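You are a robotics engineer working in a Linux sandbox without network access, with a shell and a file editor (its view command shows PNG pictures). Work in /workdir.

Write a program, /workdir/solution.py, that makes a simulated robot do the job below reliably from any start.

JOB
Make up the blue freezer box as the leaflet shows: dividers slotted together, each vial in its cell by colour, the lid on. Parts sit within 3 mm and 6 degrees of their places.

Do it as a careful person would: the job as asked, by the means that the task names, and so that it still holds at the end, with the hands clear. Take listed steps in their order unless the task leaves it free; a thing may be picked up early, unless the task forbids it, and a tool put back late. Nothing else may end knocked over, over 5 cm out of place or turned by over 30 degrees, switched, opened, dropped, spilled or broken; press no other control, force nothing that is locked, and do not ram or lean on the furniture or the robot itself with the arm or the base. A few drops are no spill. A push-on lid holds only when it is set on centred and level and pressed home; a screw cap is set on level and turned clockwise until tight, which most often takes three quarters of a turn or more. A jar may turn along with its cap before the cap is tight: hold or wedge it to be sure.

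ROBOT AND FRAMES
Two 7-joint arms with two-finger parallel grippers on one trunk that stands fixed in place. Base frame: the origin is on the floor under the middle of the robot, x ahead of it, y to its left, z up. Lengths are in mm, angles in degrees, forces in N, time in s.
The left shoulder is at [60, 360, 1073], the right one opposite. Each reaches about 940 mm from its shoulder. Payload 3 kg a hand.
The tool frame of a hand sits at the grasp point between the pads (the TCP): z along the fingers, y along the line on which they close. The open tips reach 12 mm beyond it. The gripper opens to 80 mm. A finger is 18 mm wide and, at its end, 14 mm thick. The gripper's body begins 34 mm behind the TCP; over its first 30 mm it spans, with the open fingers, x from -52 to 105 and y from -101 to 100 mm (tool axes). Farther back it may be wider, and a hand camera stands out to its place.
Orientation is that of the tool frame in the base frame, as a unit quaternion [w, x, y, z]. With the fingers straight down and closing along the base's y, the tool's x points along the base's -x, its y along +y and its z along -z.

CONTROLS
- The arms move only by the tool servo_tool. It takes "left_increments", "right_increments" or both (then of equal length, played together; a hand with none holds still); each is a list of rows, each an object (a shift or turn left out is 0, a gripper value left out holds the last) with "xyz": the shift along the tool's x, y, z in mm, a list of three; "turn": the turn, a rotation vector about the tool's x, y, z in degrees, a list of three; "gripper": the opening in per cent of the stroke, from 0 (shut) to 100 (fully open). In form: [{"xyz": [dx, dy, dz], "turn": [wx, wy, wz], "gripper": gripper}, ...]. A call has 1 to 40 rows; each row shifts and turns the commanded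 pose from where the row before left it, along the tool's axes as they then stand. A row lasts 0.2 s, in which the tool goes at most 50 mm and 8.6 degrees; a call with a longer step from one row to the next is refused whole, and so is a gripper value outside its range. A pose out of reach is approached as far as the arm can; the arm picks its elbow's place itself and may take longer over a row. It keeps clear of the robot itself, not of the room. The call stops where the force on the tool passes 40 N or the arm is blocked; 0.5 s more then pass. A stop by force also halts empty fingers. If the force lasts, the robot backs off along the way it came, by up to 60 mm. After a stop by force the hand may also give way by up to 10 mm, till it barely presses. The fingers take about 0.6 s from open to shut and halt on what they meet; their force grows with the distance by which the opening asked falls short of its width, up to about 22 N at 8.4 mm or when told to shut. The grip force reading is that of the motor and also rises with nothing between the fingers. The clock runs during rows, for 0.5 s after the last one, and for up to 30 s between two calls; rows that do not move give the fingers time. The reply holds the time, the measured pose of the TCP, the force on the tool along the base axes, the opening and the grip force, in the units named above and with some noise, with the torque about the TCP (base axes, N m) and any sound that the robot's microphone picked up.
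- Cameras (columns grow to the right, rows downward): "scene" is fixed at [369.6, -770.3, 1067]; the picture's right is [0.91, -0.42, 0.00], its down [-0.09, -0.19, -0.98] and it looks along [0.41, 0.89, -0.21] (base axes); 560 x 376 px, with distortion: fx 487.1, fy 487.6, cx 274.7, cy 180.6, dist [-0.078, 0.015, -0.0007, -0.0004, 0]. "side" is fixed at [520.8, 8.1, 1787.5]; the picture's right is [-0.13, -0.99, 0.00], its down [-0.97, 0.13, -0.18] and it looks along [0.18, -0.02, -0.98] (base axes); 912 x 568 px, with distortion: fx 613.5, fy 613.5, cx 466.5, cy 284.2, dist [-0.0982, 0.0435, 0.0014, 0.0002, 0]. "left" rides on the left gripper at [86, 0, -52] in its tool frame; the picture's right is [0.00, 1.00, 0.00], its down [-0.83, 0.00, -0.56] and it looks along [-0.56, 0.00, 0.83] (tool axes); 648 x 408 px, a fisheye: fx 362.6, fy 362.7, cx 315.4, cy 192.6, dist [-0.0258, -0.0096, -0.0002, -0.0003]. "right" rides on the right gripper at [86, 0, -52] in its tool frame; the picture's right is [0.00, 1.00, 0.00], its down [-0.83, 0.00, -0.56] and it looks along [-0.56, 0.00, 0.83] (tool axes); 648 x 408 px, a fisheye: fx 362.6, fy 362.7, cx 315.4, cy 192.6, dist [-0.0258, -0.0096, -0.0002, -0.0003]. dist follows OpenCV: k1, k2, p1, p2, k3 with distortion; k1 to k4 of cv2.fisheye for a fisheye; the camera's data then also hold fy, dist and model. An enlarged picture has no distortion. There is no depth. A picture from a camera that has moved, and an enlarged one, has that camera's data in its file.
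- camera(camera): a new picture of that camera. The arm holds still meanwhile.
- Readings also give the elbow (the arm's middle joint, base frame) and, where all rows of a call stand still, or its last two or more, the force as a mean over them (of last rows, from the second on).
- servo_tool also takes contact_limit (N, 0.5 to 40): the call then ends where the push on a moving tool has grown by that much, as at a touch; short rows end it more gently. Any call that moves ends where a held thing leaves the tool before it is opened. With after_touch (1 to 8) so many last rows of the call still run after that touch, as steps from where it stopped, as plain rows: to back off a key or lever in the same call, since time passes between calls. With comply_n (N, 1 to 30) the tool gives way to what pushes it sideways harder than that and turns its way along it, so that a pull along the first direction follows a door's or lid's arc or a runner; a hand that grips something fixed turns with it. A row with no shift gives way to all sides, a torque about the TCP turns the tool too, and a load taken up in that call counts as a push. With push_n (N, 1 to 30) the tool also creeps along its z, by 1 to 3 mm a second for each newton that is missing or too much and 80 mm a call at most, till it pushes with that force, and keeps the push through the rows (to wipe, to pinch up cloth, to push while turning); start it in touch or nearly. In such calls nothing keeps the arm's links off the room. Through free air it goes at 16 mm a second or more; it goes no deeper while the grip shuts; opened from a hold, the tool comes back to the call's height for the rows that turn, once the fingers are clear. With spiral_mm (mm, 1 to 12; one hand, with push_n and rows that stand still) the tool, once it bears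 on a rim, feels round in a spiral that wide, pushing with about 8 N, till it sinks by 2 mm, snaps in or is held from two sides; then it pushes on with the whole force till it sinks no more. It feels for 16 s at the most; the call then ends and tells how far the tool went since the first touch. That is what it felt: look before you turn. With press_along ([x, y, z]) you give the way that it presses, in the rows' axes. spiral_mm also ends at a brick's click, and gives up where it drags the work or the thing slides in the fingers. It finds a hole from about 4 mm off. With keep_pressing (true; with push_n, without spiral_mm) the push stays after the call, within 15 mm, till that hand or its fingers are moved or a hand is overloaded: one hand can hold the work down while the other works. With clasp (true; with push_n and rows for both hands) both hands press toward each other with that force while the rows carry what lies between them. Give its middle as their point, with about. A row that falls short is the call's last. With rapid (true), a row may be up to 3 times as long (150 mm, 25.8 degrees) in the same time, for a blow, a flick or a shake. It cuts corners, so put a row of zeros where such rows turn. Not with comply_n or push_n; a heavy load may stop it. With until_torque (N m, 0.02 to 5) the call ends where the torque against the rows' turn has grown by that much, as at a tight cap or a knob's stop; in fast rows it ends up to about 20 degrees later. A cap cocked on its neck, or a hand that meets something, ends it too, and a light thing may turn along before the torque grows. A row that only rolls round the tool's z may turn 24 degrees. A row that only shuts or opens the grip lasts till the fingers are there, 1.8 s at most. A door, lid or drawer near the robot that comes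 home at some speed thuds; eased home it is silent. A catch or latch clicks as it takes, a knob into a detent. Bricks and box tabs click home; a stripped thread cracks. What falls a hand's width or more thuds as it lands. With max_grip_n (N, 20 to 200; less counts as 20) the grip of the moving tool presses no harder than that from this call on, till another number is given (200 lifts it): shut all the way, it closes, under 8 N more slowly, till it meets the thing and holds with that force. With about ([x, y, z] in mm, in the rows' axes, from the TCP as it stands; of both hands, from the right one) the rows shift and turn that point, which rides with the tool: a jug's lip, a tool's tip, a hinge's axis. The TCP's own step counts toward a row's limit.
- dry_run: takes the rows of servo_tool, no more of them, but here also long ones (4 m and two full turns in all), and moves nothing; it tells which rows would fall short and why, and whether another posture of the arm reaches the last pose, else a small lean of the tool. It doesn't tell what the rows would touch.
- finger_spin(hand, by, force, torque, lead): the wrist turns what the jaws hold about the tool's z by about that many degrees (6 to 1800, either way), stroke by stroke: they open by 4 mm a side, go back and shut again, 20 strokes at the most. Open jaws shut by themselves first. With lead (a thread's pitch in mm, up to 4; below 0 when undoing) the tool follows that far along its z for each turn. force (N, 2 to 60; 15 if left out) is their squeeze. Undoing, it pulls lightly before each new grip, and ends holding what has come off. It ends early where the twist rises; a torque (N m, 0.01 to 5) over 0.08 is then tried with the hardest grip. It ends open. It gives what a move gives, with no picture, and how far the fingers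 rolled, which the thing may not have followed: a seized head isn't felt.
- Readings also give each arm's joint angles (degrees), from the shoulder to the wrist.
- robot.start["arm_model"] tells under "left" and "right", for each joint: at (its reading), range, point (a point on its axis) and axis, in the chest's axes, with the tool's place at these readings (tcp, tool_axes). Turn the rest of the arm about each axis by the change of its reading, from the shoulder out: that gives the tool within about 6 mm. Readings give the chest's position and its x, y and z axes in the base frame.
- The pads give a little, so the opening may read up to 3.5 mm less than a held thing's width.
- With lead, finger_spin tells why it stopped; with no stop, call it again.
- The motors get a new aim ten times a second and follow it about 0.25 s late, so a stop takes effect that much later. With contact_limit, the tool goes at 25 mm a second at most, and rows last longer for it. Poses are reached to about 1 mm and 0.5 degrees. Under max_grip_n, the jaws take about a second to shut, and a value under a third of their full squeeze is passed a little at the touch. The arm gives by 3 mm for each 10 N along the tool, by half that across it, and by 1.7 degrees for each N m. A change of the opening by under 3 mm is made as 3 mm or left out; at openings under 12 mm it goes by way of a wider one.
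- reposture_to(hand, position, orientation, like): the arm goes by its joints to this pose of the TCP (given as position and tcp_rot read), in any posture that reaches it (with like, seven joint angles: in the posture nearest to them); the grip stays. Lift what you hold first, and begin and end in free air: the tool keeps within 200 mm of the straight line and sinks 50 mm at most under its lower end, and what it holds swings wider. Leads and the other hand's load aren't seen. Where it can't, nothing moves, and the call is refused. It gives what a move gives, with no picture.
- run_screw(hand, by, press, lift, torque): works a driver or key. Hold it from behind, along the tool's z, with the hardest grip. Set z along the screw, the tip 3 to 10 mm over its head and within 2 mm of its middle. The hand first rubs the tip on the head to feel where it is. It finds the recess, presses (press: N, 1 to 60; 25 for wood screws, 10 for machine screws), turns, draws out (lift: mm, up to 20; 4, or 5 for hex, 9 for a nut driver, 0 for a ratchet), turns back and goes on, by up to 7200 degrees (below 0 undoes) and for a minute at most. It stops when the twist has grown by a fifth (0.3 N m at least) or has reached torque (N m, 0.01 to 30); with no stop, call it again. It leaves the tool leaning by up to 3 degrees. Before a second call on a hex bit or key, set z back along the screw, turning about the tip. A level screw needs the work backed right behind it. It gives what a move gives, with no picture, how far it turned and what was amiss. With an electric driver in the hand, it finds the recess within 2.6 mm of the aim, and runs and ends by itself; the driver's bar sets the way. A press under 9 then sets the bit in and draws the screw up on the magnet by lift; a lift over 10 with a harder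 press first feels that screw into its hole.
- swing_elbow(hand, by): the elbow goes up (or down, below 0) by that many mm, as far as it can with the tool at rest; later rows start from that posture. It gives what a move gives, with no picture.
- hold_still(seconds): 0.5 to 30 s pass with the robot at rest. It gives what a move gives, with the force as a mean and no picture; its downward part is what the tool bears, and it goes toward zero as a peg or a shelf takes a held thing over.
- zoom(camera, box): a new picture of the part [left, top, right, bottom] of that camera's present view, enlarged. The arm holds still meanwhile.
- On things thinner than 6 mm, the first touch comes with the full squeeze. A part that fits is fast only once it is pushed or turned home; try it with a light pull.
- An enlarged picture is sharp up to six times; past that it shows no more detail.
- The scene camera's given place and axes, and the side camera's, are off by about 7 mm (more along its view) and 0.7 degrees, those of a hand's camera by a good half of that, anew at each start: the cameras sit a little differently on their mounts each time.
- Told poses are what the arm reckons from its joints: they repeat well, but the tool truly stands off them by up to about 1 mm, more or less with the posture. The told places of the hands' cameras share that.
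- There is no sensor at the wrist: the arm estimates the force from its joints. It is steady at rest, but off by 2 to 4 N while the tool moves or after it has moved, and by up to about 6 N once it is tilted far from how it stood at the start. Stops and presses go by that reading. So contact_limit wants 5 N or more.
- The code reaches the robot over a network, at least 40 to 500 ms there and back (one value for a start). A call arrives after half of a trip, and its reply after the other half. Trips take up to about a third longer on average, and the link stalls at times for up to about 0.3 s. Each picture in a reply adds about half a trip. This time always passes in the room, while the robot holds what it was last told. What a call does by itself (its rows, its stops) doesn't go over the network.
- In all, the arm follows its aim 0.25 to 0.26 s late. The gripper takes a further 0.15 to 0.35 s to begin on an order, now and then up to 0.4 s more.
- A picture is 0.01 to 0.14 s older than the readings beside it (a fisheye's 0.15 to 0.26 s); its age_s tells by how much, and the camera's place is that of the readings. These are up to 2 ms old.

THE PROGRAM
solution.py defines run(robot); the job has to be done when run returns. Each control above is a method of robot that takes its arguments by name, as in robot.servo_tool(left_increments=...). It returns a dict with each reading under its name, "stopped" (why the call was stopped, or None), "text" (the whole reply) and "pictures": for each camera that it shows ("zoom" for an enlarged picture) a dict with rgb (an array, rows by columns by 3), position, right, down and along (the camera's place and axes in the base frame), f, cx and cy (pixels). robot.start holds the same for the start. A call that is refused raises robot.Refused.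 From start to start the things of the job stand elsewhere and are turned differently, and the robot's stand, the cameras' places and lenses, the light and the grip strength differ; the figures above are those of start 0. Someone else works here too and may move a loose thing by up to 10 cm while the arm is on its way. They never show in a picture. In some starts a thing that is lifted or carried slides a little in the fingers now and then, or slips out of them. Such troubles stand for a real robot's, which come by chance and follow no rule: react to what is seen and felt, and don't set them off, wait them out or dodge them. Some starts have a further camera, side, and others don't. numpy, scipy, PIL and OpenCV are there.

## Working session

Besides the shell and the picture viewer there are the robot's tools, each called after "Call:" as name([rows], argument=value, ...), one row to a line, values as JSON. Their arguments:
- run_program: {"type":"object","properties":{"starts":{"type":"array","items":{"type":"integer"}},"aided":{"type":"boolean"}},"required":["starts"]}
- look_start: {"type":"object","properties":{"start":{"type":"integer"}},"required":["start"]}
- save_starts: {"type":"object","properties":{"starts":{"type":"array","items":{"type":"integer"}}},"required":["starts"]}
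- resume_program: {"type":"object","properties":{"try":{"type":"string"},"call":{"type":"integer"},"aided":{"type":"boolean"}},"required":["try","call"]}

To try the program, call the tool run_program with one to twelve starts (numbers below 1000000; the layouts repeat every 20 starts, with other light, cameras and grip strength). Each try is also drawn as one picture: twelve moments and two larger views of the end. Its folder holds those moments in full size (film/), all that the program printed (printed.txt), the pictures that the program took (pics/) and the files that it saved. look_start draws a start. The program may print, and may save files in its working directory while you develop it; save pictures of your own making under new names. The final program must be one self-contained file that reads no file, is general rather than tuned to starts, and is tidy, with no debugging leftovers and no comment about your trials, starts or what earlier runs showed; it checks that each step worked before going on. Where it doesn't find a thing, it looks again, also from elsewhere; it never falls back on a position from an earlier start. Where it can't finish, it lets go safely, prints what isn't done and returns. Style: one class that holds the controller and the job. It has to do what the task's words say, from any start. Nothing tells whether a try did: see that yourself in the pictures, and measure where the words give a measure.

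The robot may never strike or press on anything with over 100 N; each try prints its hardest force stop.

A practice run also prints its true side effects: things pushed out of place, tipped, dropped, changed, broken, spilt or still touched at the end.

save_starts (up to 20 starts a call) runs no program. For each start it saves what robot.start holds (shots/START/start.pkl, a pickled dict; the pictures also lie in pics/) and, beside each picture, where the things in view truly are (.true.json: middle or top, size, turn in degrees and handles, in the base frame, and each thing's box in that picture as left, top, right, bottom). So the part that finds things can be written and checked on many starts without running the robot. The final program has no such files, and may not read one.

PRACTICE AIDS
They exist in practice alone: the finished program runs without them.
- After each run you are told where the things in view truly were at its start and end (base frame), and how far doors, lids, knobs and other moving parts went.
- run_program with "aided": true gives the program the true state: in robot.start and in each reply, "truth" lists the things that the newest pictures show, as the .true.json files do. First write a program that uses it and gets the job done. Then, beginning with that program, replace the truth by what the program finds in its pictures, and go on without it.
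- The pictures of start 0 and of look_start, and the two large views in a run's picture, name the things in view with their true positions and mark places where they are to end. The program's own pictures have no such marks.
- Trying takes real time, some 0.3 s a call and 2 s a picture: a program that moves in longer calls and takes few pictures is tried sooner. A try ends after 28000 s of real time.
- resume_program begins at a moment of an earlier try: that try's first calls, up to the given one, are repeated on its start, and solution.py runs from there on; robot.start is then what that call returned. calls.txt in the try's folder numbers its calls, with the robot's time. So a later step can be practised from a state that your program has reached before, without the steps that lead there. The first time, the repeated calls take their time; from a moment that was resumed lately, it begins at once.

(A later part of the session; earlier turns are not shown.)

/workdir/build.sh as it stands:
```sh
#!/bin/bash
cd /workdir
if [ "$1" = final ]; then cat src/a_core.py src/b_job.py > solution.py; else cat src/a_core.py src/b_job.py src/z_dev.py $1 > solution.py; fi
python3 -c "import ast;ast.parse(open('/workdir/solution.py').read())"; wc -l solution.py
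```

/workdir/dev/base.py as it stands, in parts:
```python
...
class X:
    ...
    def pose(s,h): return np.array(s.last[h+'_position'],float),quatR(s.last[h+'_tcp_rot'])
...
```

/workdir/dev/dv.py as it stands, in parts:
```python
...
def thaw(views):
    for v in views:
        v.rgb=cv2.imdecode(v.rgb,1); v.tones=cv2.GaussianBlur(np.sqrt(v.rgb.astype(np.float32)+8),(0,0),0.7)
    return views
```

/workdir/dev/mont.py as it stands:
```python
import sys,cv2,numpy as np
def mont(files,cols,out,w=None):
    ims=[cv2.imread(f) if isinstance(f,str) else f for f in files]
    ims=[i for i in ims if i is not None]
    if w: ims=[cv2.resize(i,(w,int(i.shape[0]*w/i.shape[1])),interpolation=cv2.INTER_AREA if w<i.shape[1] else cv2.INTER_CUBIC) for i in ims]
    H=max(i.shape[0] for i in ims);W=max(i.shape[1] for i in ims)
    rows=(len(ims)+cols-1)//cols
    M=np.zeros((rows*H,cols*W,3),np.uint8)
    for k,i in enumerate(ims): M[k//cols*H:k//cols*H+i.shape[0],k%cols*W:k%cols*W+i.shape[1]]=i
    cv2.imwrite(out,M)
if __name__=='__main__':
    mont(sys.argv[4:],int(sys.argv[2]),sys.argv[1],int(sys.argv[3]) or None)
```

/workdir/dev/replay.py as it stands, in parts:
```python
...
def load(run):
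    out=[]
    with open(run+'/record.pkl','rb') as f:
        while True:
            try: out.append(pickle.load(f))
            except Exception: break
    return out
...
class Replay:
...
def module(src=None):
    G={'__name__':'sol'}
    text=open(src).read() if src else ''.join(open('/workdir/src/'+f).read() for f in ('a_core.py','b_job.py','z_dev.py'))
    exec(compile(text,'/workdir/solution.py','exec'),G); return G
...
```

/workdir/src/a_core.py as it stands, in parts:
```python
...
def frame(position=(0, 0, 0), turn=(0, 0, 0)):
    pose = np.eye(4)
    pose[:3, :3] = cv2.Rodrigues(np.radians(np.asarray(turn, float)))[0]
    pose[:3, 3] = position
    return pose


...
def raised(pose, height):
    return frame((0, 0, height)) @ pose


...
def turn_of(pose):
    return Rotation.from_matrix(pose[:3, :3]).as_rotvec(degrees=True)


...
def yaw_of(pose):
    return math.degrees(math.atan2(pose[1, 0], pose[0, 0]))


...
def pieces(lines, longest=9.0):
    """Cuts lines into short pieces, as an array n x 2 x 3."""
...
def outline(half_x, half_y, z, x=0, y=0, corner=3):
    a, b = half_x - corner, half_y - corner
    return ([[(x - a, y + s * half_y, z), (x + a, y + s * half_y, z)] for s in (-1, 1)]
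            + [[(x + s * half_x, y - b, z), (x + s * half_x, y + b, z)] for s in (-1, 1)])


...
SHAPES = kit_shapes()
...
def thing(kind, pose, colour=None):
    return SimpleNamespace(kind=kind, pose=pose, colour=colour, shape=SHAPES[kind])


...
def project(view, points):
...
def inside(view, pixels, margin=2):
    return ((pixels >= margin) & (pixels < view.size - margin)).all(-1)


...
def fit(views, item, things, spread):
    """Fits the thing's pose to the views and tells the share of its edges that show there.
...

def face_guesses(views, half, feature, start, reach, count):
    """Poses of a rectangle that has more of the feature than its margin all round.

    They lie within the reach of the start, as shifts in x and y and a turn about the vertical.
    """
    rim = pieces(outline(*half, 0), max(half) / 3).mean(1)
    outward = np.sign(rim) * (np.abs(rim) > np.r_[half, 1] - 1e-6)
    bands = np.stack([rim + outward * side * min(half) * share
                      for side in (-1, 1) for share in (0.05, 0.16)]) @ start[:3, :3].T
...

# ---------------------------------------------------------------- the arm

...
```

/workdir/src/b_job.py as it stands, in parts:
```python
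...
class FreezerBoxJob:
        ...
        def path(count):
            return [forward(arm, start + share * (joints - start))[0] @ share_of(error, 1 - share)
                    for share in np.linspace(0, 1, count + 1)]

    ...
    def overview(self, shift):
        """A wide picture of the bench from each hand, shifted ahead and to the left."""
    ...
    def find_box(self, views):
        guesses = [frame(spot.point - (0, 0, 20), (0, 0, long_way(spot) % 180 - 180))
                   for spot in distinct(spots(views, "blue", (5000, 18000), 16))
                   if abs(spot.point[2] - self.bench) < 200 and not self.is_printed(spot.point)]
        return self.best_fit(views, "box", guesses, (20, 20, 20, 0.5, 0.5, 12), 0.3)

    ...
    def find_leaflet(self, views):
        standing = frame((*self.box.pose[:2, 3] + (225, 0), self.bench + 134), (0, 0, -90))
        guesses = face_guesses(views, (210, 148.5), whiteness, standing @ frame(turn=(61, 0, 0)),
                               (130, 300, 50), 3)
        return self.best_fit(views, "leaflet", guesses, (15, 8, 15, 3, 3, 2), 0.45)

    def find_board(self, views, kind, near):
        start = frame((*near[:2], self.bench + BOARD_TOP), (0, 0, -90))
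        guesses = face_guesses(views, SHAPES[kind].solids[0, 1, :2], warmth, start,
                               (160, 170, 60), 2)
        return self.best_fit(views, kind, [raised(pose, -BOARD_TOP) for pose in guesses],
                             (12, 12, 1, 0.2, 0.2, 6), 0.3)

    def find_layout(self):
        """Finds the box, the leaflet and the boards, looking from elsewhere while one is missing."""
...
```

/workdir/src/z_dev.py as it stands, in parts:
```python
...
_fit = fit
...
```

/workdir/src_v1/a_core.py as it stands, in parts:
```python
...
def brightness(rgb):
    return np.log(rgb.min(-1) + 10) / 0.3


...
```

```bash
cd /workdir; cat src/z_dev.py; cat dev/t22.py; cat dev/dv.py; cat dev/exp_drop.py; cat dev/replay.py; cat dev/ctx.sh
```

```text
# ================================================================ development harness
import pickle as _pickle, time as _time, traceback as _tb, sys as _sys
np.set_printoptions(precision=2, suppress=True, linewidth=200)
_fit = fit
_LOG = SimpleNamespace(calls=0, hook=None, t0=_time.time())


def fit(views, item, things, spread):
    before = item.pose
    q = _fit(views, item, things, spread)
    d = inv(before) @ item.pose
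    caller = _sys._getframe(1)
    while caller.f_code.co_name in ("shows", "best_fit", "<listcomp>"):
        caller = caller.f_back
    print(f"   [{_LOG.calls}] fit {caller.f_code.co_name} {item.colour or ''} {item.kind} n={len(views)} q={q:.2f}",
          "at", item.pose[:3, 3], f"yaw {yaw_of(item.pose):.1f} lean {lean_of(item.pose):.1f}",
          "d", moved(d, item.shape.middle) - item.shape.middle, turn_of(d))
    if _LOG.hook:
        _LOG.hook(views, item, things, q, caller.f_code.co_name)
    return q


class _Recorder:
    def __init__(self, robot):
        self._robot, self.start, self.Refused = robot, robot.start, robot.Refused
        self._file = None if type(robot).__name__ == "Replay" else open("record.pkl", "wb")
        self._save("start", {}, robot.start)

    def _save(self, name, arguments, reply):
        if self._file:
            slim = dict(reply)
            slim["pictures"] = {k: {**p, "rgb": cv2.imencode(".png", p["rgb"], [16, 1])[1] if name == "start" else None}
                                for k, p in reply.get("pictures", {}).items()}
            _pickle.dump((name, arguments, slim), self._file)
            self._file.flush()

    def __getattr__(self, name):
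        def call(**arguments):
            try:
                reply = getattr(self._robot, name)(**arguments)
            except self.Refused as error:
                print(f"   [{_LOG.calls}] REFUSED {name}: {error}")
                self._save("refused", arguments, {"text": str(error)})
                raise
            _LOG.calls += 1
            self._save(name, arguments, reply)
            if name not in ("camera", "zoom", "hold_still"):
                hand = arguments.get("hand") or ("left" if "left_increments" in arguments else "right")
                extra = {k: v for k, v in arguments.items() if k in ("contact_limit", "push_n", "max_grip_n")}
                sound = [reply["heard"]] if reply.get("heard") else []
                print(f"   [{_LOG.calls}] t={reply.get('time')} {name[:5]} {hand}", reply[hand + "_position"], "w", reply[hand + "_grip_width"],
                      "F", reply[hand + "_wrist_force"], extra or "", reply["stopped"] or "", *sound)
            return reply
        return call


def run(robot):
    import contextlib
    job = FreezerBoxJob(_Recorder(robot))
    _LOG.job = job
    live = type(robot).__name__ != "Replay"
    with (open("log.txt", "w", buffering=1) if live else contextlib.nullcontext(_sys.stdout)) as out:
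        with contextlib.redirect_stdout(out):
            try:
                _main(job)
            except Exception:
                _tb.print_exc(file=_sys.stdout)
            print("real", round(_time.time() - _LOG.t0), "cpu", round(_time.process_time()), "sim", job.readings.get("time"))
    if live:
        lines = [l.strip() for l in open("log.txt") if not l.startswith("   [") and not l.startswith(" ")]
        print("\n".join(lines)[-400:])


def _main(job):
    job.run()
from dv import *
def brightness(rgb): return np.log(rgb.min(-1)+20)/0.12
def face_guesses6(views, half, feature, start, reach, count, tries=16000):
    rim = pieces(outline(*half, 0), max(half) / 2).mean(1)
    outward = np.sign(rim) * (np.abs(rim) > np.r_[half, 1] - 1e-6)
    bands = np.stack([rim + outward * side * min(half) * share for side in (-1, 1) for share in SH])
    maps = [feature(cv2.GaussianBlur(view.rgb.astype(np.float32), (0, 0), 1.2)) for view in views]
    def turns(trials): return Rotation.from_euler("ZYX", trials[..., 3:], degrees=True)
    def score(trials):
        points = np.einsum("nij,bkj->nbki", turns(trials).as_matrix(), bands) + trials[:, None, None, :3]
        total = 0
        for view, values in zip(views, maps):
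            pixels = project(view, points)
            column, row = np.moveaxis(np.rint(pixels).clip(0, view.size - 1).astype(int), -1, 0)
            value = values[row, column]
            total += ((value[:, :2] - value[:, 2:]).clip(-1, 1).mean(1) * inside(view, pixels).all(1)).mean(1)
        return total
    random = np.random.default_rng(0)
    trials = start + random.uniform(-1, 1, (tries, 6)) * reach
    step = np.minimum(np.r_[np.full(3, 0.25*min(half)), 7, 10, 20], reach)
    for keep in (600, 400, 200, 100, 100):
        scores = np.concatenate([score(part) for part in np.array_split(trials, len(trials)//2000+1)])
        order=np.argsort(-scores); 
        _,first=np.unique(np.rint(trials[order[:8*keep],:4]/np.r_[step[:3]*1.5+1e-6,10]),axis=0,return_index=True)
        order=order[np.sort(first)[:keep]]
        trials = best = trials[order]; sc=scores[order]
        trials = np.vstack([best] + [best + random.normal(0, step, best.shape) for _ in range(12)])
        step = step * 0.7
    guesses = []
    for trial,s in zip(best,sc):
        if all(norm((trial - other)[:4] / (8, 8, 12, 20)) > 1 for other,_ in guesses):
            guesses.append((trial,s))
    return [(frame(t[:3], turns(t).as_rotvec(degrees=True)),s/len(views)) for t,s in guesses[:count]]
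SH=(0.12,0.35)
files=[f for f in sorted(glob.glob('../runs/015_*/drop*.pkl'))]
seen={}
k=0
for f in files:
    d=pickle.load(open(f,'rb'))
    if 'divider' not in d['kind']: continue
    k+=1
    if k%2!=int(sys.argv[1]): continue
    V=thaw(d['views']); things=[thing(*t) for t in d['things']]; t0=time.time()
    half=SHAPES[d['kind']].solids[0,1,0]
    G=face_guesses6(V,(half,20),brightness,np.r_[d['where'][:2],d['bench']+25,0,0,0],np.array([130,130,25,90,35,90]),6,60000)
    t1=time.time(); res=[]
    for g,s in G:
        for flip in (90,-90):
            it=thing(d['kind'],g@frame(turn=(flip,0,0))@frame((0,0,-20)))
            q=fit(V,it,things,(5,4,5,10,5,5)); res.append((q,s,it))
    q,s,it=max(res,key=lambda r:r[0]); c=moved(it.pose,(0,0,20))
    T=[t for t in d['truth'] if t['name']==d['kind'] and not (t['tilt']<3 and abs(t['centre'][2]-770)<1.5)]
    print(f[12:-4],d['kind'][:2],f'q={q:.2f} s={s:.2f} rank {[r[2] is it for r in res].index(True)//2}',c.round(0),f'{lean_of(it.pose):.0f}','err',min([norm(c-t['centre']) for t in T]+[999]).__round__(1),[(t['centre'],t['tilt']) for t in T],f'{t1-t0:.0f}+{time.time()-t1:.0f}s',flush=True)
import sys,json,glob,pickle,time,os
sys.path.insert(0,'/workdir/dev');sys.path.insert(0,'/workdir/src')
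from a_core import *
from mont import mont
np.set_printoptions(precision=2,suppress=True,linewidth=170)
def truth(s):
    T={}
    for f in glob.glob(f'/workdir/shots/{s%20}/pics/*.true.json'):
        for t in json.load(open(f))['things']: T[(t['name'],tuple(t['centre']))]=t
    return list(T.values())
def overlay(view,items,things=(),z=1,crop=False):
    im=(255*(view.rgb/255.)**0.65).astype(np.uint8)[...,::-1].copy()
    im=cv2.resize(im,None,fx=z,fy=z,interpolation=cv2.INTER_CUBIC); allp=[]
    for it in items:
        m=match(view,it,[o for o in things if o is not it],2)
        if m is None: continue
        e=moved(it.pose,m.edges); a=(project(view,e[:,0]*.8+e[:,1]*.2)+.5)*z-.5; b=(project(view,e[:,0]*.2+e[:,1]*.8)+.5)*z-.5
        allp.append(a)
        for i in range(len(a)):
            ok=m.strength[i]>0.3 and abs(m.offset[i])<1
            cv2.line(im,tuple((a[i]*16).astype(int)),tuple((b[i]*16).astype(int)),(0,255,0) if ok else (255,0,255),1,cv2.LINE_AA,4)
    if crop and allp:
        p=np.vstack(allp); lo=np.maximum(p.min(0)-25,0).astype(int); hi=(p.max(0)+25).astype(int); im=im[lo[1]:hi[1],lo[0]:hi[0]]
    return im
def thaw(views):
    for v in views:
        v.rgb=cv2.imdecode(v.rgb,1); v.tones=cv2.GaussianBlur(np.sqrt(v.rgb.astype(np.float32)+8),(0,0),0.7)
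    return views


def _main(job):
    job.survey()
    rng = np.random.default_rng(int(abs(job.box.pose[0, 3] * 1000)) % 100000)
    n = 0
    for kind in ("long divider", "short divider", "long divider", "short divider", "vial", "vial", "lid"):
        try:
            seats = [s for s in SEATS if s.kind == kind and job.loose(s)]
            seat = seats[rng.integers(len(seats))]
            goal = job.box.pose @ seat.pose
            plan = job.plan_fetch(job.loose(seat), goal)
            job.pick(plan)
            hand, part = plan.hand, plan.part
            job.rise(hand)
            target = job.overhead(hand, plan.put.tool if hasattr(plan, "put") else frame(goal[:3, 3]) @ frame(turn=turn_of(job.aims[hand])))
            share = float(np.clip(rng.uniform(-0.1, 1.05), 0, 1))
            way = inv(job.aims[hand]) @ target
            start = job.aims[hand]
            job.make_room(hand, [target])
            job.move(hand, start @ share_of(way, max(0, share - 0.15)))
            step = share_of(inv(job.aims[hand]) @ start @ share_of(way, share + 0.1 * (share > 0)), 1 / 5)
            rows = [{"xyz": step[:3, 3].tolist(), "turn": turn_of(step).tolist(), "gripper": (plan.grasp.width + 8) / 0.8} for _ in range(5)]
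            del job.loads[hand]
            job.command("servo_tool", **{hand + "_increments": rows})
            job.aims[hand] = job.tool(hand)
            part.pose = job.tool(hand) @ inv(plan.grasp.pose)
            job.forget(part)
            job.things = [t for t in job.things]
            views = job.look_round(job.doubts.pop())
            truth = job.robot.camera(camera="scene").get("truth")
            slim = [SimpleNamespace(**{**vars(v), "tones": None, "rgb": cv2.imencode(".png", v.rgb)[1]}) for v in views]
            _pickle.dump(dict(kind=kind, colour=part.colour, share=share, views=slim, truth=truth, bench=job.bench, where=middle_of(part),
                              things=[(t.kind, t.pose, t.colour) for t in job.things]), open(f"drop{n}.pkl", "wb"))
            n += 1
            print("dropped", kind, round(share, 2))
        except Exception as e:
            print("failed", kind, repr(e)[:80])
            for hand in list(job.loads):
                job.release(hand)
"""python3 dev/replay.py RUN [first last [filter]] : replays a run's record through src/, drawing fits between those calls"""
import sys,pickle,glob,os,numpy as np,cv2
sys.path.insert(0,'/workdir/dev')
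def load(run):
    out=[]
    with open(run+'/record.pkl','rb') as f:
        while True:
            try: out.append(pickle.load(f))
            except Exception: break
    return out
class Done(BaseException): pass
class Replay:
    replay=True
    class Refused(Exception): pass
    def __init__(s,run,last=10**9):
        s.rec=load(run); s.start=s.rec[0][2]; s.i=0; s.last=last; s.n=0
        for p in s.start['pictures'].values(): p['rgb']=cv2.imdecode(p['rgb'],1)
        s.pics=[f for f in sorted(glob.glob(run+'/pics/*.png'),key=lambda f:int(os.path.basename(f).split('_')[0])) if not os.path.basename(f).startswith('000')]
    def __getattr__(s,name):
        def call(**a):
            s.i+=1
            if s.i>=len(s.rec) or s.n>=s.last: raise Done()
            n,b,r=s.rec[s.i]
            if n=='refused': raise s.Refused(r['text'])
            if n!=name: print('DIVERGED at',s.i,name,'recorded',n); raise Done()
            s.n+=1
            for p in r['pictures'].values(): p['rgb']=cv2.imread(s.pics.pop(0))[...,::-1].copy()
            return r
        return call
def module(src=None):
    G={'__name__':'sol'}
    text=open(src).read() if src else ''.join(open('/workdir/src/'+f).read() for f in ('a_core.py','b_job.py','z_dev.py'))
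    exec(compile(text,'/workdir/solution.py','exec'),G); return G
def overlay(G,view,it,things,z=2,crop=True,text=''):
    im=(255*(view.rgb/255.)**0.7).astype(np.uint8)[...,::-1].copy()
    m=G['match'](view,it,[o for o in things if o is not it],2)
    P=G['project'](view,G['moved'](it.pose,it.shape.corners))
    lo=np.maximum(P.min(0)-30,0).astype(int); hi=np.minimum(P.max(0)+30,view.size).astype(int)
    if not crop or (hi-lo).min()<20: lo=np.zeros(2,int); hi=view.size
    z=480/(hi-lo).max()
    im=cv2.resize(im[lo[1]:hi[1],lo[0]:hi[0]],None,fx=z,fy=z,interpolation=cv2.INTER_CUBIC)
    if m is not None:
        e=G['moved'](it.pose,m.edges); a=(G['project'](view,e[:,0]*.75+e[:,1]*.25)-lo+.5)*z-.5; b=(G['project'](view,e[:,0]*.25+e[:,1]*.75)-lo+.5)*z-.5
        for i in range(len(a)):
            ok=m.strength[i]>0.3 and abs(m.offset[i])<1
            cv2.line(im,tuple((a[i]*16).astype(int)),tuple((b[i]*16).astype(int)),(0,255,0) if ok else (255,0,255),1,cv2.LINE_AA,4)
    cv2.putText(im,text,(3,14),0,.45,(0,255,255),1,cv2.LINE_AA)
    return im
if __name__=='__main__':
    from mont import mont
    import re,io,contextlib
    run=glob.glob('/workdir/runs/'+sys.argv[1]+'*')[0]
    first,last=(int(sys.argv[2]),int(sys.argv[3])) if len(sys.argv)>3 else (0,10**9)
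    pat=sys.argv[4] if len(sys.argv)>4 else '.'
    G=module(run+'/solution.py' if os.environ.get('OLD') else None); ims=[]
    def hook(views,item,things,q,caller):
        n=G['_LOG'].calls
        if first<=n<=last and re.search(pat,caller+' '+item.kind) and len(ims)<36:
            for v in views: ims.append(overlay(G,v,item,things,crop=not os.environ.get('FULL'),text=f'{n} {caller} {item.kind} {q:.2f}'))
    G['_LOG'].hook=hook
    buf=io.StringIO()
    try:
        with contextlib.redirect_stdout(buf): G['run'](Replay(run,last))
    except Done: pass
    on=first==0
    for l in buf.getvalue().split('\n'):
        m=re.match(r'\s+\[(\d+)\]',l)
        if m: on=int(m.group(1))>=first
        if on and not os.environ.get('QUIET') or 'DIVERGED' in l: print(l)
    if ims:
        c=int(os.environ.get('COLS',4)); mont(ims[:c*8],c,'/tmp/m.png')
#!/bin/bash
# ctx.sh RUN BEFORE [N] : lines before each trouble
grep -n -B$2 -E "^(Trying|Giving|Traceback)" runs/$1*/log.txt | cut -c1-190 | head -${3:-80}
```

```bash
cd /workdir; rm -f drop?.pkl; cp -r src /tmp/src_bak_ctx3; ./build.sh; cd dev; (timeout 550 python3 t22.py 0 > /tmp/t22_0.txt 2>&1 &) ; timeout 550 python3 t22.py 1 > /tmp/t22_1.txt 2>&1; sleep 15; cat /tmp/t22_0.txt /tmp/t22_1.txt | sort | cut -c1-230
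```

```text
1765 solution.py
start20/drop0 lo q=0.81 s=1.00 rank 0 [682.   4. 767.] 96 err 0.4 [([682.0, 4.0, 767.0], 94)] 2+1s
start20/drop1 sh q=0.75 s=0.72 rank 5 [801. 261. 773.] 179 err 138.3 [([676.0, 202.0, 770.0], 5)] 2+2s
start20/drop2 lo q=0.82 s=0.99 rank 0 [851. 227. 741.] 90 err 1.0 [([682.0, 4.0, 767.0], 94), ([851.0, 228.0, 741.0], 90)] 2+3s
start20/drop3 sh q=0.86 s=1.00 rank 0 [756. 136. 749.] 92 err 0.2 [([676.0, 202.0, 770.0], 5), ([756.0, 136.0, 749.0], 93)] 3+1s
start21/drop0 lo q=0.83 s=0.98 rank 0 [617. 203. 756.] 87 err 0.7 [([617.0, 202.0, 756.0], 88)] 2+3s
start21/drop1 sh q=0.00 s=0.99 rank 0 [615.  64. 768.] 101 err 5.4 [([616.0, 65.0, 763.0], 90)] 2+0s
start21/drop2 lo q=0.76 s=0.87 rank 1 [620. 191. 756.] 85 err 1.5 [([617.0, 202.0, 756.0], 88), ([621.0, 190.0, 756.0], 85)] 2+4s
start21/drop3 sh q=0.85 s=0.97 rank 2 [581. 148. 747.] 99 err 1.6 [([616.0, 65.0, 763.0], 90), ([582.0, 148.0, 746.0], 101)] 3+1s
start22/drop0 lo q=0.79 s=0.69 rank 1 [729. 106. 798.] 17 err 0.8 [([729.0, 106.0, 797.0], 18)] 2+5s
start22/drop1 sh q=0.81 s=0.80 rank 2 [739. 124. 793.] 115 err 25.7 [([717.0, 124.0, 779.0], 90)] 3+2s
start22/drop2 lo q=0.87 s=1.00 rank 0 [806. 250. 740.] 89 err 0.6 [([734.0, 103.0, 787.0], 66), ([806.0, 250.0, 741.0], 90)] 3+2s
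start22/drop3 sh q=0.85 s=0.99 rank 0 [647. 262. 763.] 94 err 2.1 [([717.0, 124.0, 779.0], 90), ([648.0, 260.0, 763.0], 90)] 3+2s
start25/drop0 lo q=0.84 s=0.84 rank 1 [712. 199. 760.] 98 err 1.6 [([713.0, 199.0, 761.0], 100)] 2+3s
start25/drop1 sh q=0.85 s=0.98 rank 0 [612. 198. 742.] 90 err 1.9 [([614.0, 198.0, 741.0], 90)] 3+1s
start25/drop2 lo q=0.82 s=0.93 rank 0 [658. 128. 783.] 92 err 1.5 [([713.0, 199.0, 761.0], 100), ([659.0, 127.0, 783.0], 90)] 2+4s
start25/drop3 sh q=0.88 s=0.96 rank 0 [612. 198. 741.] 90 err 2.0 [([614.0, 198.0, 741.0], 90), ([670.0, 86.0, 773.0], 87)] 3+1s
start26/drop0 lo q=0.79 s=0.58 rank 1 [673. 166. 743.] 102 err 79.7 [([660.0, 237.0, 776.0], 9)] 2+4s
start26/drop1 sh q=0.81 s=0.99 rank 0 [547. -49. 742.] 90 err 1.1 [([547.0, -50.0, 741.0], 90)] 3+1s
start26/drop2 lo q=0.80 s=0.97 rank 0 [707. 172. 757.] 85 err 2.2 [([659.0, 237.0, 776.0], 9), ([706.0, 172.0, 759.0], 86)] 2+1s
start26/drop3 sh q=0.81 s=1.00 rank 0 [575.  90. 741.] 91 err 0.8 [([547.0, -50.0, 741.0], 90), ([576.0, 90.0, 741.0], 90)] 2+1s
start27/drop0 lo q=0.73 s=0.91 rank 1 [756. -31. 787.] 79 err 1.5 [([756.0, -31.0, 786.0], 78)] 2+3s
start27/drop1 sh q=0.65 s=0.86 rank 0 [766. -62. 779.] 102 err 48.4 [([776.0, -15.0, 784.0], 94)] 3+3s
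start27/drop2 lo q=0.86 s=0.99 rank 0 [780. 178. 763.] 92 err 0.4 [([756.0, -43.0, 784.0], 75), ([780.0, 178.0, 763.0], 90)] 3+2s
start27/drop3 sh q=0.86 s=1.00 rank 0 [647. 217. 753.] 85 err 0.8 [([647.0, 217.0, 752.0], 85), ([776.0, -15.0, 784.0], 94)] 2+1s
start31/drop0 lo q=0.81 s=1.00 rank 1 [802. 245. 746.] 89 err 2.2 [([803.0, 245.0, 748.0], 91)] 3+3s
start31/drop1 sh q=0.77 s=0.89 rank 0 [801. 268. 749.] 91 err 93.0 [([734.0, 204.0, 760.0], 0)] 2+2s
start31/drop2 sh q=0.75 s=0.88 rank 2 [762. 290. 759.] 96 err 2.9 [([734.0, 204.0, 760.0], 0), ([763.0, 290.0, 762.0], 100)] 3+4s
start32/drop0 sh q=0.76 s=0.77 rank 5 [759. 360. 761.] 89 err 32.2 [([736.0, 430.0, 770.0], 6), ([736.0, 340.0, 770.0], 6)] 3+3s
start32/drop1 sh q=0.80 s=0.89 rank 0 [838. 281. 745.] 73 err 2.7 [([839.0, 280.0, 747.0], 72)] 2+1s
start35/drop0 lo q=0.78 s=0.90 rank 0 [655. 191. 760.] 64 err 1.5 [([656.0, 191.0, 760.0], 63)] 2+4s
start35/drop1 sh q=0.82 s=0.72 rank 4 [721. 285. 768.] 5 err 96.1 [([602.0, 226.0, 782.0], 0), ([636.0, 240.0, 770.0], 6)] 2+2s
start35/drop2 lo q=0.81 s=0.84 rank 2 [655. 191. 760.] 63 err 1.2 [([656.0, 191.0, 760.0], 63), ([681.0, 157.0, 791.0], 25)] 2+4s
start35/drop3 sh q=0.86 s=0.99 rank 0 [666.  70. 776.] 86 err 2.1 [([619.0, 225.0, 759.0], 66), ([668.0, 71.0, 775.0], 89)] 2+0s
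```

```bash
cd /workdir; python3 - <<'EOF'
import re
p='src/a_core.py'; s=open(p).read()
a=s.index('def face_guesses('); b=s.index('# ---------------------------------------------------------------- the arm')
new='''def brightness(rgb):
    return np.log(rgb.min(-1) + 20) / 0.12


def face_guesses(views, half, feature, start, reach, count):
    """Poses of a rectangle that has more of the feature than its margin all round.

    They lie within the reach of the start: shifts in x, y and z, and turns about z, y and x.
    """
    scale = math.sqrt(min(half))
    rim = pieces(outline(*half, 0), max(half) / 2.5).mean(1)
    outward = np.sign(rim) * (np.abs(rim) > np.r_[half, 1] - 1e-6)
    bands = np.stack([rim + outward * scale * width for width in (-0.53, -1.57, 0.53, 1.57)])
    maps = [feature(cv2.GaussianBlur(view.rgb.astype(np.float32), (0, 0), 1.2)) for view in views]

    def turns(trials):
        return Rotation.from_euler("ZYX", trials[..., 3:], degrees=True).as_matrix() @ start[:3, :3]

    def score(trials):
        points = (np.einsum("nij,bkj->nbki", turns(trials), bands)
                  + trials[:, None, None, :3] + start[:3, 3])
        total = 0
        for view, values in zip(views, maps):
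            pixels = project(view, points)
            column, row = np.moveaxis(np.rint(pixels).clip(0, view.size - 1).astype(int), -1, 0)
            value = values[row, column]
            total += ((value[:, :2] - value[:, 2:]).clip(-1, 1).mean(1)
                      * inside(view, pixels).all(1)).mean(1)
        return total

    random = np.random.default_rng(0)
    trials = random.uniform(-1, 1, (1000 * np.count_nonzero(reach) ** 2 + 8000, 6)) * reach
    cell = np.r_[np.full(3, 1.7 * scale), 20]
    step = np.minimum(np.r_[np.full(3, 1.1 * scale), 7, 10, 20], reach)
    for keep in (600, 400, 200, 100, 100):
        scores = np.concatenate([score(part) for part in np.array_split(trials, 30)])
        trials = trials[np.argsort(-scores)[:8 * keep]]
        firsts = np.unique(np.rint(trials[:, :4] / cell), axis=0, return_index=True)[1]
        best = trials[np.sort(firsts)[:keep]]
        trials = np.vstack([best] + [best + random.normal(0, step, best.shape) for _ in range(12)])
        step = 0.7 * step
    guesses = []
    for trial in best:
        if all(norm((trial - other)[:4] / cell) > 1.2 for other in guesses):
            guesses.append(trial)
    return [frame(start[:3, 3] + trial[:3], turn_of(turns(trial))) for trial in guesses[:count]]


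'''
s=s[:a]+new+s[b:]
open(p,'w').write(s)
p='src/b_job.py'; s=open(p).read()
s=s.replace("(130, 300, 50), 3)","(130, 300, 0, 50, 0, 0), 3)")
s=s.replace("(160, 170, 60), 2)","(160, 170, 0, 60, 0, 0), 2)")
open(p,'w').write(s)
EOF
grep -l "find_leaflet\|find_board" dev/*.py; ls dev/data | head -50; ls runs/015_start20
```

```text
dev/t7.py
stock_014_start10.pkl
stock_014_start18.pkl
stock_014_start3.pkl
stock_014_start4.pkl
stock_015_start20.pkl
stock_015_start21.pkl
stock_015_start22.pkl
stock_015_start25.pkl
stock_015_start26.pkl
stock_015_start27.pkl
stock_015_start29.pkl
stock_015_start31.pkl
stock_015_start32.pkl
stock_015_start34.pkl
stock_015_start35.pkl
stock_015_start37.pkl
calls.txt
drop0.pkl
drop1.pkl
drop2.pkl
drop3.pkl
drop4.pkl
drop5.pkl
film
film.png
log.txt
pics
printed.txt
record.pkl
solution.py
```

```bash
cd /workdir; cat > dev/t23.py <<'EOF'
"""replay find_layout on recorded runs"""
from replay import *
import io,contextlib,time,re
G=module()
for run in sorted(glob.glob('/workdir/runs/'+sys.argv[1]+'*'))[int(sys.argv[2])::2]:
    job=G['FreezerBoxJob'](Replay(run)); t0=time.time(); buf=io.StringIO()
    try:
        with contextlib.redirect_stdout(buf): job.find_layout()
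    except Done: print(run,'needs more views')
    qs=re.findall(r'fit \w+\s+([a-z ]+) n=2 q=([\d.]+)',buf.getvalue())
    print(run[-11:],f'{time.time()-t0:.0f}s',[(t.kind[:3],t.pose[:3,3].round().astype(int).tolist(),round(G['yaw_of'](t.pose))) for t in job.things],' '.join(k[:1]+q for k,q in qs))
EOF
cd dev; (python3 t23.py 01[45] 0 > /tmp/a.txt 2>&1 &); python3 t23.py 01[45] 1 >/tmp/b.txt 2>&1; sleep 5; cat /tmp/a.txt /tmp/b.txt | sort | cut -c1-260
```

```text
                                          ~~~~~~~~~~~~~~~^^
                 ^^^^^^
        ^^^^^^^^^^^^^^^^^^^^^^^^^^^^^^^^^^^^^^^^^^^^^^^^^^^
    ^^^^^^^^^^^^^^^^^
    ^^^^^^^^^^^^^^^^^^^^^^^^^^^^^^^^^^^^^^^^^^^^^^^^^
    items = [thing(kind, pose, colour) for pose in guesses]
    return [forward(arm, start + share * (joints - start))[0] @ share_of(error, 1 - share)
    self.park(OTHER[hand])
    self.things = found
    with contextlib.redirect_stdout(buf): job.find_layout()
  File "/workdir/dev/t23.py", line 8, in <module>
  File "/workdir/solution.py", line 1064, in travel
  File "/workdir/solution.py", line 1145, in overview
  File "/workdir/solution.py", line 1211, in find_layout
  File "/workdir/solution.py", line 964, in move
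/014_start4 4s [('box', [674, 94, 756], -90), ('lea', [908, 35, 880], -82), ('div', [657, 340, 734], -76), ('via', [651, -127, 734], -92)] b0.69 l0.77 l0.44 l0.74 d0.64 d0.50 v0.56 v0.39
014_start10 5s [('box', [810, 152, 753], -89), ('lea', [1050, 243, 860], -99), ('div', [786, 398, 731], -84), ('via', [821, -50, 731], -79)] b0.65 l0.83 l0.53 l0.35 d0.60 d0.50 v0.68 v0.52
014_start18 9s [('box', [825, 40, 744], -90), ('lea', [1069, 37, 860], -100), ('div', [811, 272, 722], -62), ('via', [804, -189, 722], -90)] b0.70 l0.33 l0.37 l0.34 d0.14 d0.28 v0.56 v0.33 b0.61 l0.31 l0.33 l0.78 d0.50 d0.58 v0.54 v0.40
015_start21 4s [('box', [622, 47, 760], -90), ('lea', [866, 37, 877], -84), ('div', [582, 284, 737], -85), ('via', [603, -158, 738], -95)] b0.37 b0.41 b0.57 l0.71 l0.41 l0.37 d0.63 d0.47 v0.65 v0.33
015_start25 4s [('box', [664, 99, 763], -90), ('lea', [875, 44, 877], -85), ('div', [638, 336, 741], -83), ('via', [644, -125, 741], -87)] b0.65 b0.49 l0.84 l0.44 l0.47 d0.55 d0.52 v0.59 v0.40
015_start27 3s [('box', [770, -54, 760], -90), ('lea', [987, -149, 874], -79), ('div', [742, 181, 739], -81), ('via', [748, -285, 739], -98)] b0.67 l0.92 l0.44 l0.51 d0.68 d0.47 v0.70 v0.47
015_start31 3s [('box', [767, 99, 756], -91), ('lea', [1007, 5, 871], -92), ('div', [741, 346, 734], -75), ('via', [749, -140, 734], -98)] b0.66 l0.76 l0.47 l0.38 d0.53 d0.49 v0.62 v0.36
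015_start34 3s [('box', [718, -1, 758], -89), ('lea', [941, 39, 871], -85), ('div', [658, 227, 736], -80), ('via', [694, -232, 736], -92)] b0.68 b0.43 l0.71 l0.47 l0.47 d0.65 d0.48 v0.62 v0.41
015_start37 3s [('box', [716, 98, 751], -90), ('lea', [932, 93, 865], -97), ('div', [679, 339, 729], -76), ('via', [694, -135, 730], -90)] b0.60 l0.70 l0.37 l0.45 d0.60 d0.48 v0.57 v0.30
RuntimeError: the left hand fell short
Traceback (most recent call last):
```

```bash
cd /workdir; for r in 014_start18 014_start3 014_start10 015_start20; do echo $r; grep -E "fit find_(leaflet|board|box)" runs/$r/log.txt | cut -c1-120; done; cat /tmp/a.txt /tmp/b.txt | grep -c start
```

```text
014_start18
   [5] fit find_box  box n=2 q=0.70 at [823.49  39.1  745.65] yaw -90.4 lean 0.0 d [ 5.67  8.39 -9.35] [-0.03 -0.    0.0
   [5] fit find_leaflet  leaflet n=2 q=0.34 at [1008.99   23.58  851.6 ] yaw -75.3 lean 61.3 d [-7.61 -7.22  0.55] [ 0.3
   [5] fit find_leaflet  leaflet n=2 q=0.76 at [1068.5    36.16  861.12] yaw -100.7 lean 60.8 d [ 2.75  6.21 -4.04] [-0.
   [5] fit find_leaflet  leaflet n=2 q=0.40 at [1037.4    40.77  838.68] yaw -97.3 lean 60.9 d [ -5.43  -3.02 -33.67] [-
   [5] fit find_board  divider board n=2 q=0.17 at [678.43 370.4  723.72] yaw -98.5 lean 0.0 d [-2.98  2.7   0.07] [-0.0
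   [5] fit find_board  divider board n=2 q=0.14 at [689.29 414.77 723.7 ] yaw -90.1 lean 0.0 d [-5.4   3.33  0.05] [-0. 
   [5] fit find_board  vial board n=2 q=0.55 at [ 803.06 -187.4   723.51] yaw -90.6 lean 0.0 d [-0.08 -4.16 -0.14] [ 0.0
   [10] fit find_box  box n=2 q=0.61 at [825.04  39.84 744.05] yaw -90.1 lean 0.1 d [ 6.36  6.97 -8.46] [ 0.08 -0.01 -0.
   [10] fit find_leaflet  leaflet n=2 q=0.34 at [998.54  26.47 851.45] yaw -78.2 lean 61.1 d [-3.29 -4.85 -0.74] [0.1  0
   [10] fit find_leaflet  leaflet n=2 q=0.77 at [1068.69   36.83  859.72] yaw -100.3 lean 60.7 d [-4.25  3.53  1.21] [-0
   [10] fit find_board  divider board n=2 q=0.56 at [805.82 282.64 721.96] yaw -62.6 lean 0.0 d [  2.69 -12.44  -0.09] [
   [10] fit find_board  divider board n=2 q=0.49 at [812.43 279.24 722.3 ] yaw -152.4 lean 0.0 d [ 2.99 -0.13  0.26] [ 0
   [10] fit find_board  vial board n=2 q=0.55 at [ 803.98 -188.21  721.8 ] yaw -90.3 lean 0.0 d [ 0.97  0.98 -0.25] [ 0.
014_start3
   [5] fit find_box  box n=2 q=0.68 at [818.27 -51.03 763.54] yaw -89.2 lean 0.1 d [0.59 1.68 6.64] [-0.14  0.01  0.72]
   [5] fit find_leaflet  leaflet n=2 q=0.63 at [1002.6    59.71  876.05] yaw -90.0 lean 60.7 d [ 7.99  0.74 -0.27] [-0.3
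   [5] fit find_board  divider board n=2 q=0.31 at [660.58 164.26 741.59] yaw -75.6 lean 0.0 d [ 1.34 -0.3   0.05] [ 0.0
   [5] fit find_board  vial board n=2 q=0.64 at [ 797.46 -280.95  741.96] yaw -90.4 lean 0.0 d [2.49 4.93 0.42] [-0.02  
   [5] fit find_board  vial board n=2 q=0.40 at [ 796.26 -228.97  741.44] yaw -93.5 lean 0.0 d [ 0.62 -4.06 -0.1 ] [0.  
   [53] fit find_board  divider board n=4 q=0.63 at [781.96 197.63 739.99] yaw -74.0 lean 0.1 d [-2.26  0.72  0.66] [ 0.
014_start10
   [5] fit find_box  box n=2 q=0.65 at [810.14 152.18 752.96] yaw -89.2 lean 0.2 d [-2.49 -5.65  8.31] [-0.21  0.1  -0.0
   [5] fit find_leaflet  leaflet n=2 q=0.83 at [1050.5   243.4   859.81] yaw -98.8 lean 60.6 d [ 4.65 -2.49 -6.13] [-0.3
   [5] fit find_board  divider board n=2 q=0.60 at [786.02 397.8  730.53] yaw -83.8 lean 0.0 d [ 0.56  2.03 -0.43] [-0. 
   [5] fit find_board  vial board n=2 q=0.68 at [821.32 -50.24 730.73] yaw -78.6 lean 0.0 d [ 1.66  7.47 -0.23] [ 0.02 -
015_start20
   [5] fit find_box  box n=2 q=0.67 at [760.55   2.97 755.1 ] yaw -90.6 lean 0.1 d [-0.34 -2.84  8.07] [-0.04  0.13 -0.6
   [5] fit find_leaflet  leaflet n=2 q=0.83 at [1013.76  -61.06  866.69] yaw -86.0 lean 60.5 d [ 1.93 -1.86  2.51] [-0.4
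   [5] fit find_board  divider board n=2 q=0.67 at [724.56 245.68 732.5 ] yaw -93.7 lean 0.0 d [ 2.2  -0.32 -0.6 ] [-0.0
   [5] fit find_board  vial board n=2 q=0.71 at [ 760.5  -218.35  733.05] yaw -87.7 lean 0.0 d [-1.    9.71 -0.05] [ 0.0
10
```

```bash
cd /workdir; python3 - <<'EOF'
import sys,glob,cv2
sys.path.insert(0,'dev')
from mont import mont
ims=[]
for r in ('014_start3','014_start18'):
    fs=sorted([f for f in glob.glob(f'runs/{r}/pics/*.png') if not f.split('/')[-1].startswith('000')],key=lambda f:int(f.split('/')[-1].split('_')[0]))[:2]
    ims+=[cv2.imread(f) for f in fs]
mont(ims,2,'/tmp/m.png')
EOF
```

```text
(no output)
```

View /tmp/m.png

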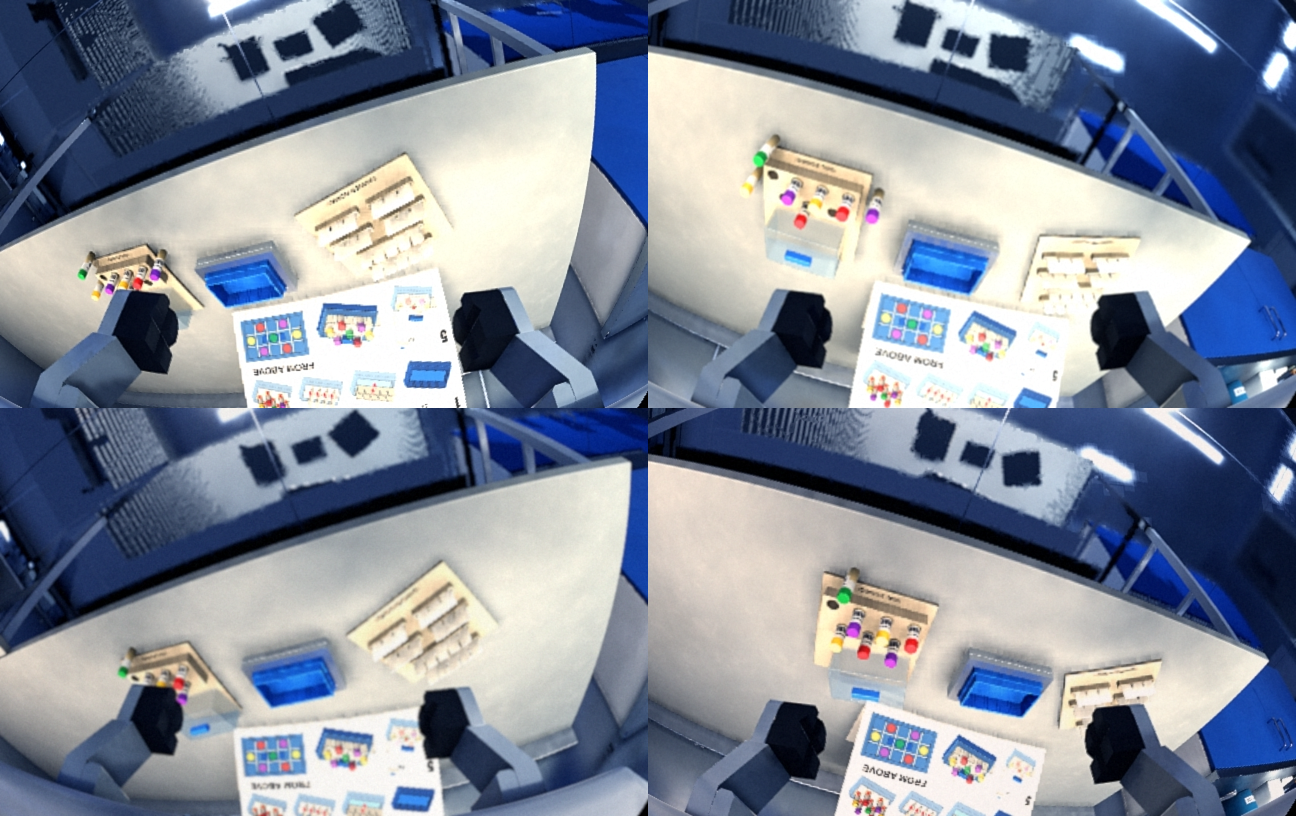

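```bash
cd /workdir; cat > dev/t24.py <<'EOF'
"""rank of the right guess for boards and leaflet in the first overview"""
from replay import *
import io,contextlib,time,re,json
G=module(); globals().update({k:G[k] for k in ('face_guesses','frame','SHAPES','warmth','whiteness','raised','thing','_fit','norm','yaw_of')})
for run in sorted(glob.glob('/workdir/runs/'+sys.argv[1]+'*'))[int(sys.argv[2])::2]:
    job=G['FreezerBoxJob'](Replay(run)); t0=time.time(); buf=io.StringIO()
    with contextlib.redirect_stdout(buf):
        views=job.overview((0,30)); job.box=job.find_box(views)
    job.bench=job.box.pose[2,3]-22; out=[]
    standing = frame((*job.box.pose[:2, 3] + (225, 0), job.bench + 134), (0, 0, -90))
    gs=face_guesses(views,(210,148.5),whiteness,standing@frame(turn=(61,0,0)),(130,300,0,50,0,0),8)
    out.append([_fit(views,thing('leaflet',g),[],(15,8,15,3,3,2)) for g in gs])
    for kind,side in (("divider board", 1), ("vial board", -1)):
        near=job.box.pose[:2, 3] + (-20, 270 * side)
        gs=face_guesses(views,SHAPES[kind].solids[0,1,:2],warmth,frame((*near[:2],job.bench+10),(0,0,-90)),(160,170,0,60,0,0),8)
        out.append([_fit(views,thing(kind,raised(g,-10)),[],(12,12,1,.2,.2,6)) for g in gs])
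    print(run[-11:],f'{time.time()-t0:.0f}s',' | '.join(' '.join(f'{100*q:.0f}' for q in o) for o in out),flush=True)
EOF
cd dev; (python3 t24.py 01[45] 0 > /tmp/a.txt 2>&1 &); python3 t24.py 01[45] 1 >/tmp/b.txt 2>&1; sleep 10; cat /tmp/a.txt /tmp/b.txt | sort | cut -c1-260
```

```text
/014_start3 10s 65 55 36 41 38 39 37 41 | 29 24 23 24 29 23 25 19 | 64 39 44 34 31 26 31 25
/014_start4 10s 77 44 74 82 46 69 54 49 | 64 50 30 31 22 41 37 61 | 56 39 24 27 37 56 34 41
014_start10 10s 83 53 35 33 41 39 46 45 | 60 50 43 31 32 27 22 25 | 68 52 57 41 50 48 27 39
014_start18 10s 33 37 34 76 61 37 30 72 | 14 28 35 21 28 19 27 51 | 56 33 38 35 38 25 25 59
015_start20 10s 82 33 39 30 58 69 36 58 | 67 51 41 43 20 19 52 21 | 71 32 40 40 41 38 40 26
015_start21 10s 71 41 37 57 30 67 61 34 | 63 47 44 34 49 43 46 27 | 65 33 36 39 35 27 36 26
015_start22 10s 92 52 60 26 63 29 64 21 | 62 50 36 46 62 36 45 19 | 62 36 43 33 24 43 61 36
015_start25 10s 84 44 47 45 52 36 51 44 | 55 52 47 48 41 28 48 35 | 59 40 37 38 37 36 38 43
015_start26 11s 79 55 49 41 56 73 38 51 | 61 46 49 39 37 36 22 18 | 74 39 35 48 29 32 31 29
015_start27 10s 92 44 51 49 52 49 65 35 | 68 47 44 39 38 19 28 21 | 70 47 39 40 37 43 38 33
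015_start29 10s 84 73 49 58 76 61 66 85 | 66 49 24 41 41 49 71 23 | 67 42 44 39 67 38 32 39
015_start31 9s 76 47 38 32 59 58 53 42 | 53 49 35 31 20 30 43 44 | 62 36 43 39 36 58 27 40
015_start32 9s 75 40 28 58 47 50 37 52 | 70 56 51 35 51 27 34 23 | 67 65 55 40 47 42 54 27
015_start34 10s 71 47 47 52 57 46 59 50 | 65 48 44 23 45 22 41 52 | 62 41 43 40 41 46 41 40
015_start35 10s 86 76 40 46 47 48 78 57 | 59 50 49 17 44 22 16 16 | 52 34 30 28 30 37 26 26
015_start37 10s 70 37 45 40 37 40 50 57 | 60 48 60 38 40 42 43 20 | 57 30 33 31 31 29 33 40
```

```bash
cd /workdir; grep -l "stock_" dev/*.py; python3 - <<'EOF'
import pickle
d=pickle.load(open('/workdir/dev/data/stock_015_start20.pkl','rb'))
print(type(d), len(d)); 
x=d[0] if isinstance(d,list) else d
print(type(x), x.keys() if isinstance(x,dict) else [type(a) for a in x])
EOF
cat dev/t20.py | head -30
```

```text
dev/t19.py
dev/t20.py
<class 'list'> 2
<class 'dict'> dict_keys(['views', 'things', 'bench'])
from dv import *
for f in sorted(glob.glob('data/stock_*.pkl')):
    D=pickle.load(open(f,'rb')); line=f[11:-4]
    for d,kind in zip(D,('divider board','vial board')):
        V=thaw(d['views']); things=[thing(*t) for t in d['things']]
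        b=[t for t in things if t.kind==kind][0]; p0=b.pose
        res=[]
        for sp in ((4,4,.3,.1,.1,2),(16,16,.3,.1,.1,3)):
            b.pose=p0; t0=time.time(); q=fit(V,b,things,sp); res.append(f'{q:.2f} {(inv(p0)@b.pose)[:2,3].round(0)}')
        line+=' | '+' '.join(res)
    print(line,f'{time.time()-t0:.2f}s')
```

```bash
cd /workdir; cat > dev/t25.py <<'EOF'
from dv import *
for f in sorted(glob.glob('data/stock_*.pkl'))[int(sys.argv[1])::2]:
    D=pickle.load(open(f,'rb')); line=f[11:-4]; t0=time.time()
    for d,kind,side in zip(D,('divider board','vial board'),(1,-1)):
        V=thaw(d['views']); things=[thing(*t) for t in d['things'] if t[0] in('box','leaflet')]
        near=things[0].pose[:2,3]+(-30,235*side)
        gs=face_guesses(V,SHAPES[kind].solids[0,1,:2],warmth,frame((*near,d['bench']+10),(0,0,-90)),(160,170,0,60,0,0),5)
        its=[thing(kind,raised(g,-10)) for g in gs]
        qs=[fit(V,it,things,(12,12,.3,.1,.1,6)) for it in its]
        b=its[np.argmax(qs)]
        line+=' | '+' '.join(f'{100*q:.0f}' for q in qs)+f' {(b.pose[:2,3]-things[0].pose[:2,3]).round()} {yaw_of(b.pose):.0f}'
    print(line,f'{time.time()-t0:.0f}s',flush=True)
EOF
cd dev; (python3 t25.py 0 > /tmp/a.txt 2>&1 &); python3 t25.py 1 >/tmp/b.txt 2>&1; sleep 10; cat /tmp/a.txt /tmp/b.txt | sort | cut -c1-260
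```

```text
014_start10 | 66 39 45 34 45 [-27. 250.] -84 | 62 34 36 30 62 [  -4. -203.] -79 7s
014_start18 | 53 34 39 38 32 [-16. 232.] -62 | 70 33 32 31 25 [ -21. -230.] -90 8s
014_start3 | 62 44 29 26 29 [-36. 247.] -74 | 64 27 31 26 38 [ -21. -230.] -90 9s
014_start4 | 66 37 46 43 36 [-19. 245.] -76 | 67 37 36 67 26 [ -21. -231.] -90 9s
015_start20 | 70 42 39 47 35 [-38. 243.] -94 | 63 29 32 31 30 [ -14. -222.] -88 9s
015_start21 | 64 34 28 41 43 [-35. 234.] -85 | 61 32 31 26 28 [ -13. -205.] -95 9s
015_start22 | 72 41 46 45 35 [-47. 219.] -66 | 69 33 36 33 41 [ -21. -231.] -90 10s
015_start25 | 63 39 41 39 44 [-20. 240.] -82 | 69 36 36 30 48 [ -21. -224.] -86 9s
015_start26 | 64 39 31 41 45 [-39. 236.] -82 | 58 33 48 25 24 [  -7. -234.] -95 9s
015_start27 | 71 40 25 46 46 [-26. 233.] -80 | 62 31 33 28 62 [ -22. -232.] -98 9s
015_start29 | 69 39 25 44 44 [-29. 231.] -77 | 67 36 27 33 30 [ -21. -230.] -90 9s
015_start31 | 65 36 41 45 28 [-27. 249.] -75 | 57 28 34 26 26 [ -23. -239.] -98 9s
015_start32 | 66 39 41 49 36 [-21. 235.] -90 | 60 32 41 34 38 [ -22. -231.] -90 8s
015_start34 | 65 40 38 46 44 [-49. 229.] -80 | 69 32 30 28 25 [ -24. -230.] -92 9s
015_start35 | 64 42 45 28 45 [-21. 235.] -90 | 66 32 66 33 36 [ -21. -230.] -90 9s
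015_start37 | 69 37 46 30 49 [-32. 239.] -76 | 65 34 65 42 26 [ -21. -230.] -90 8s
```

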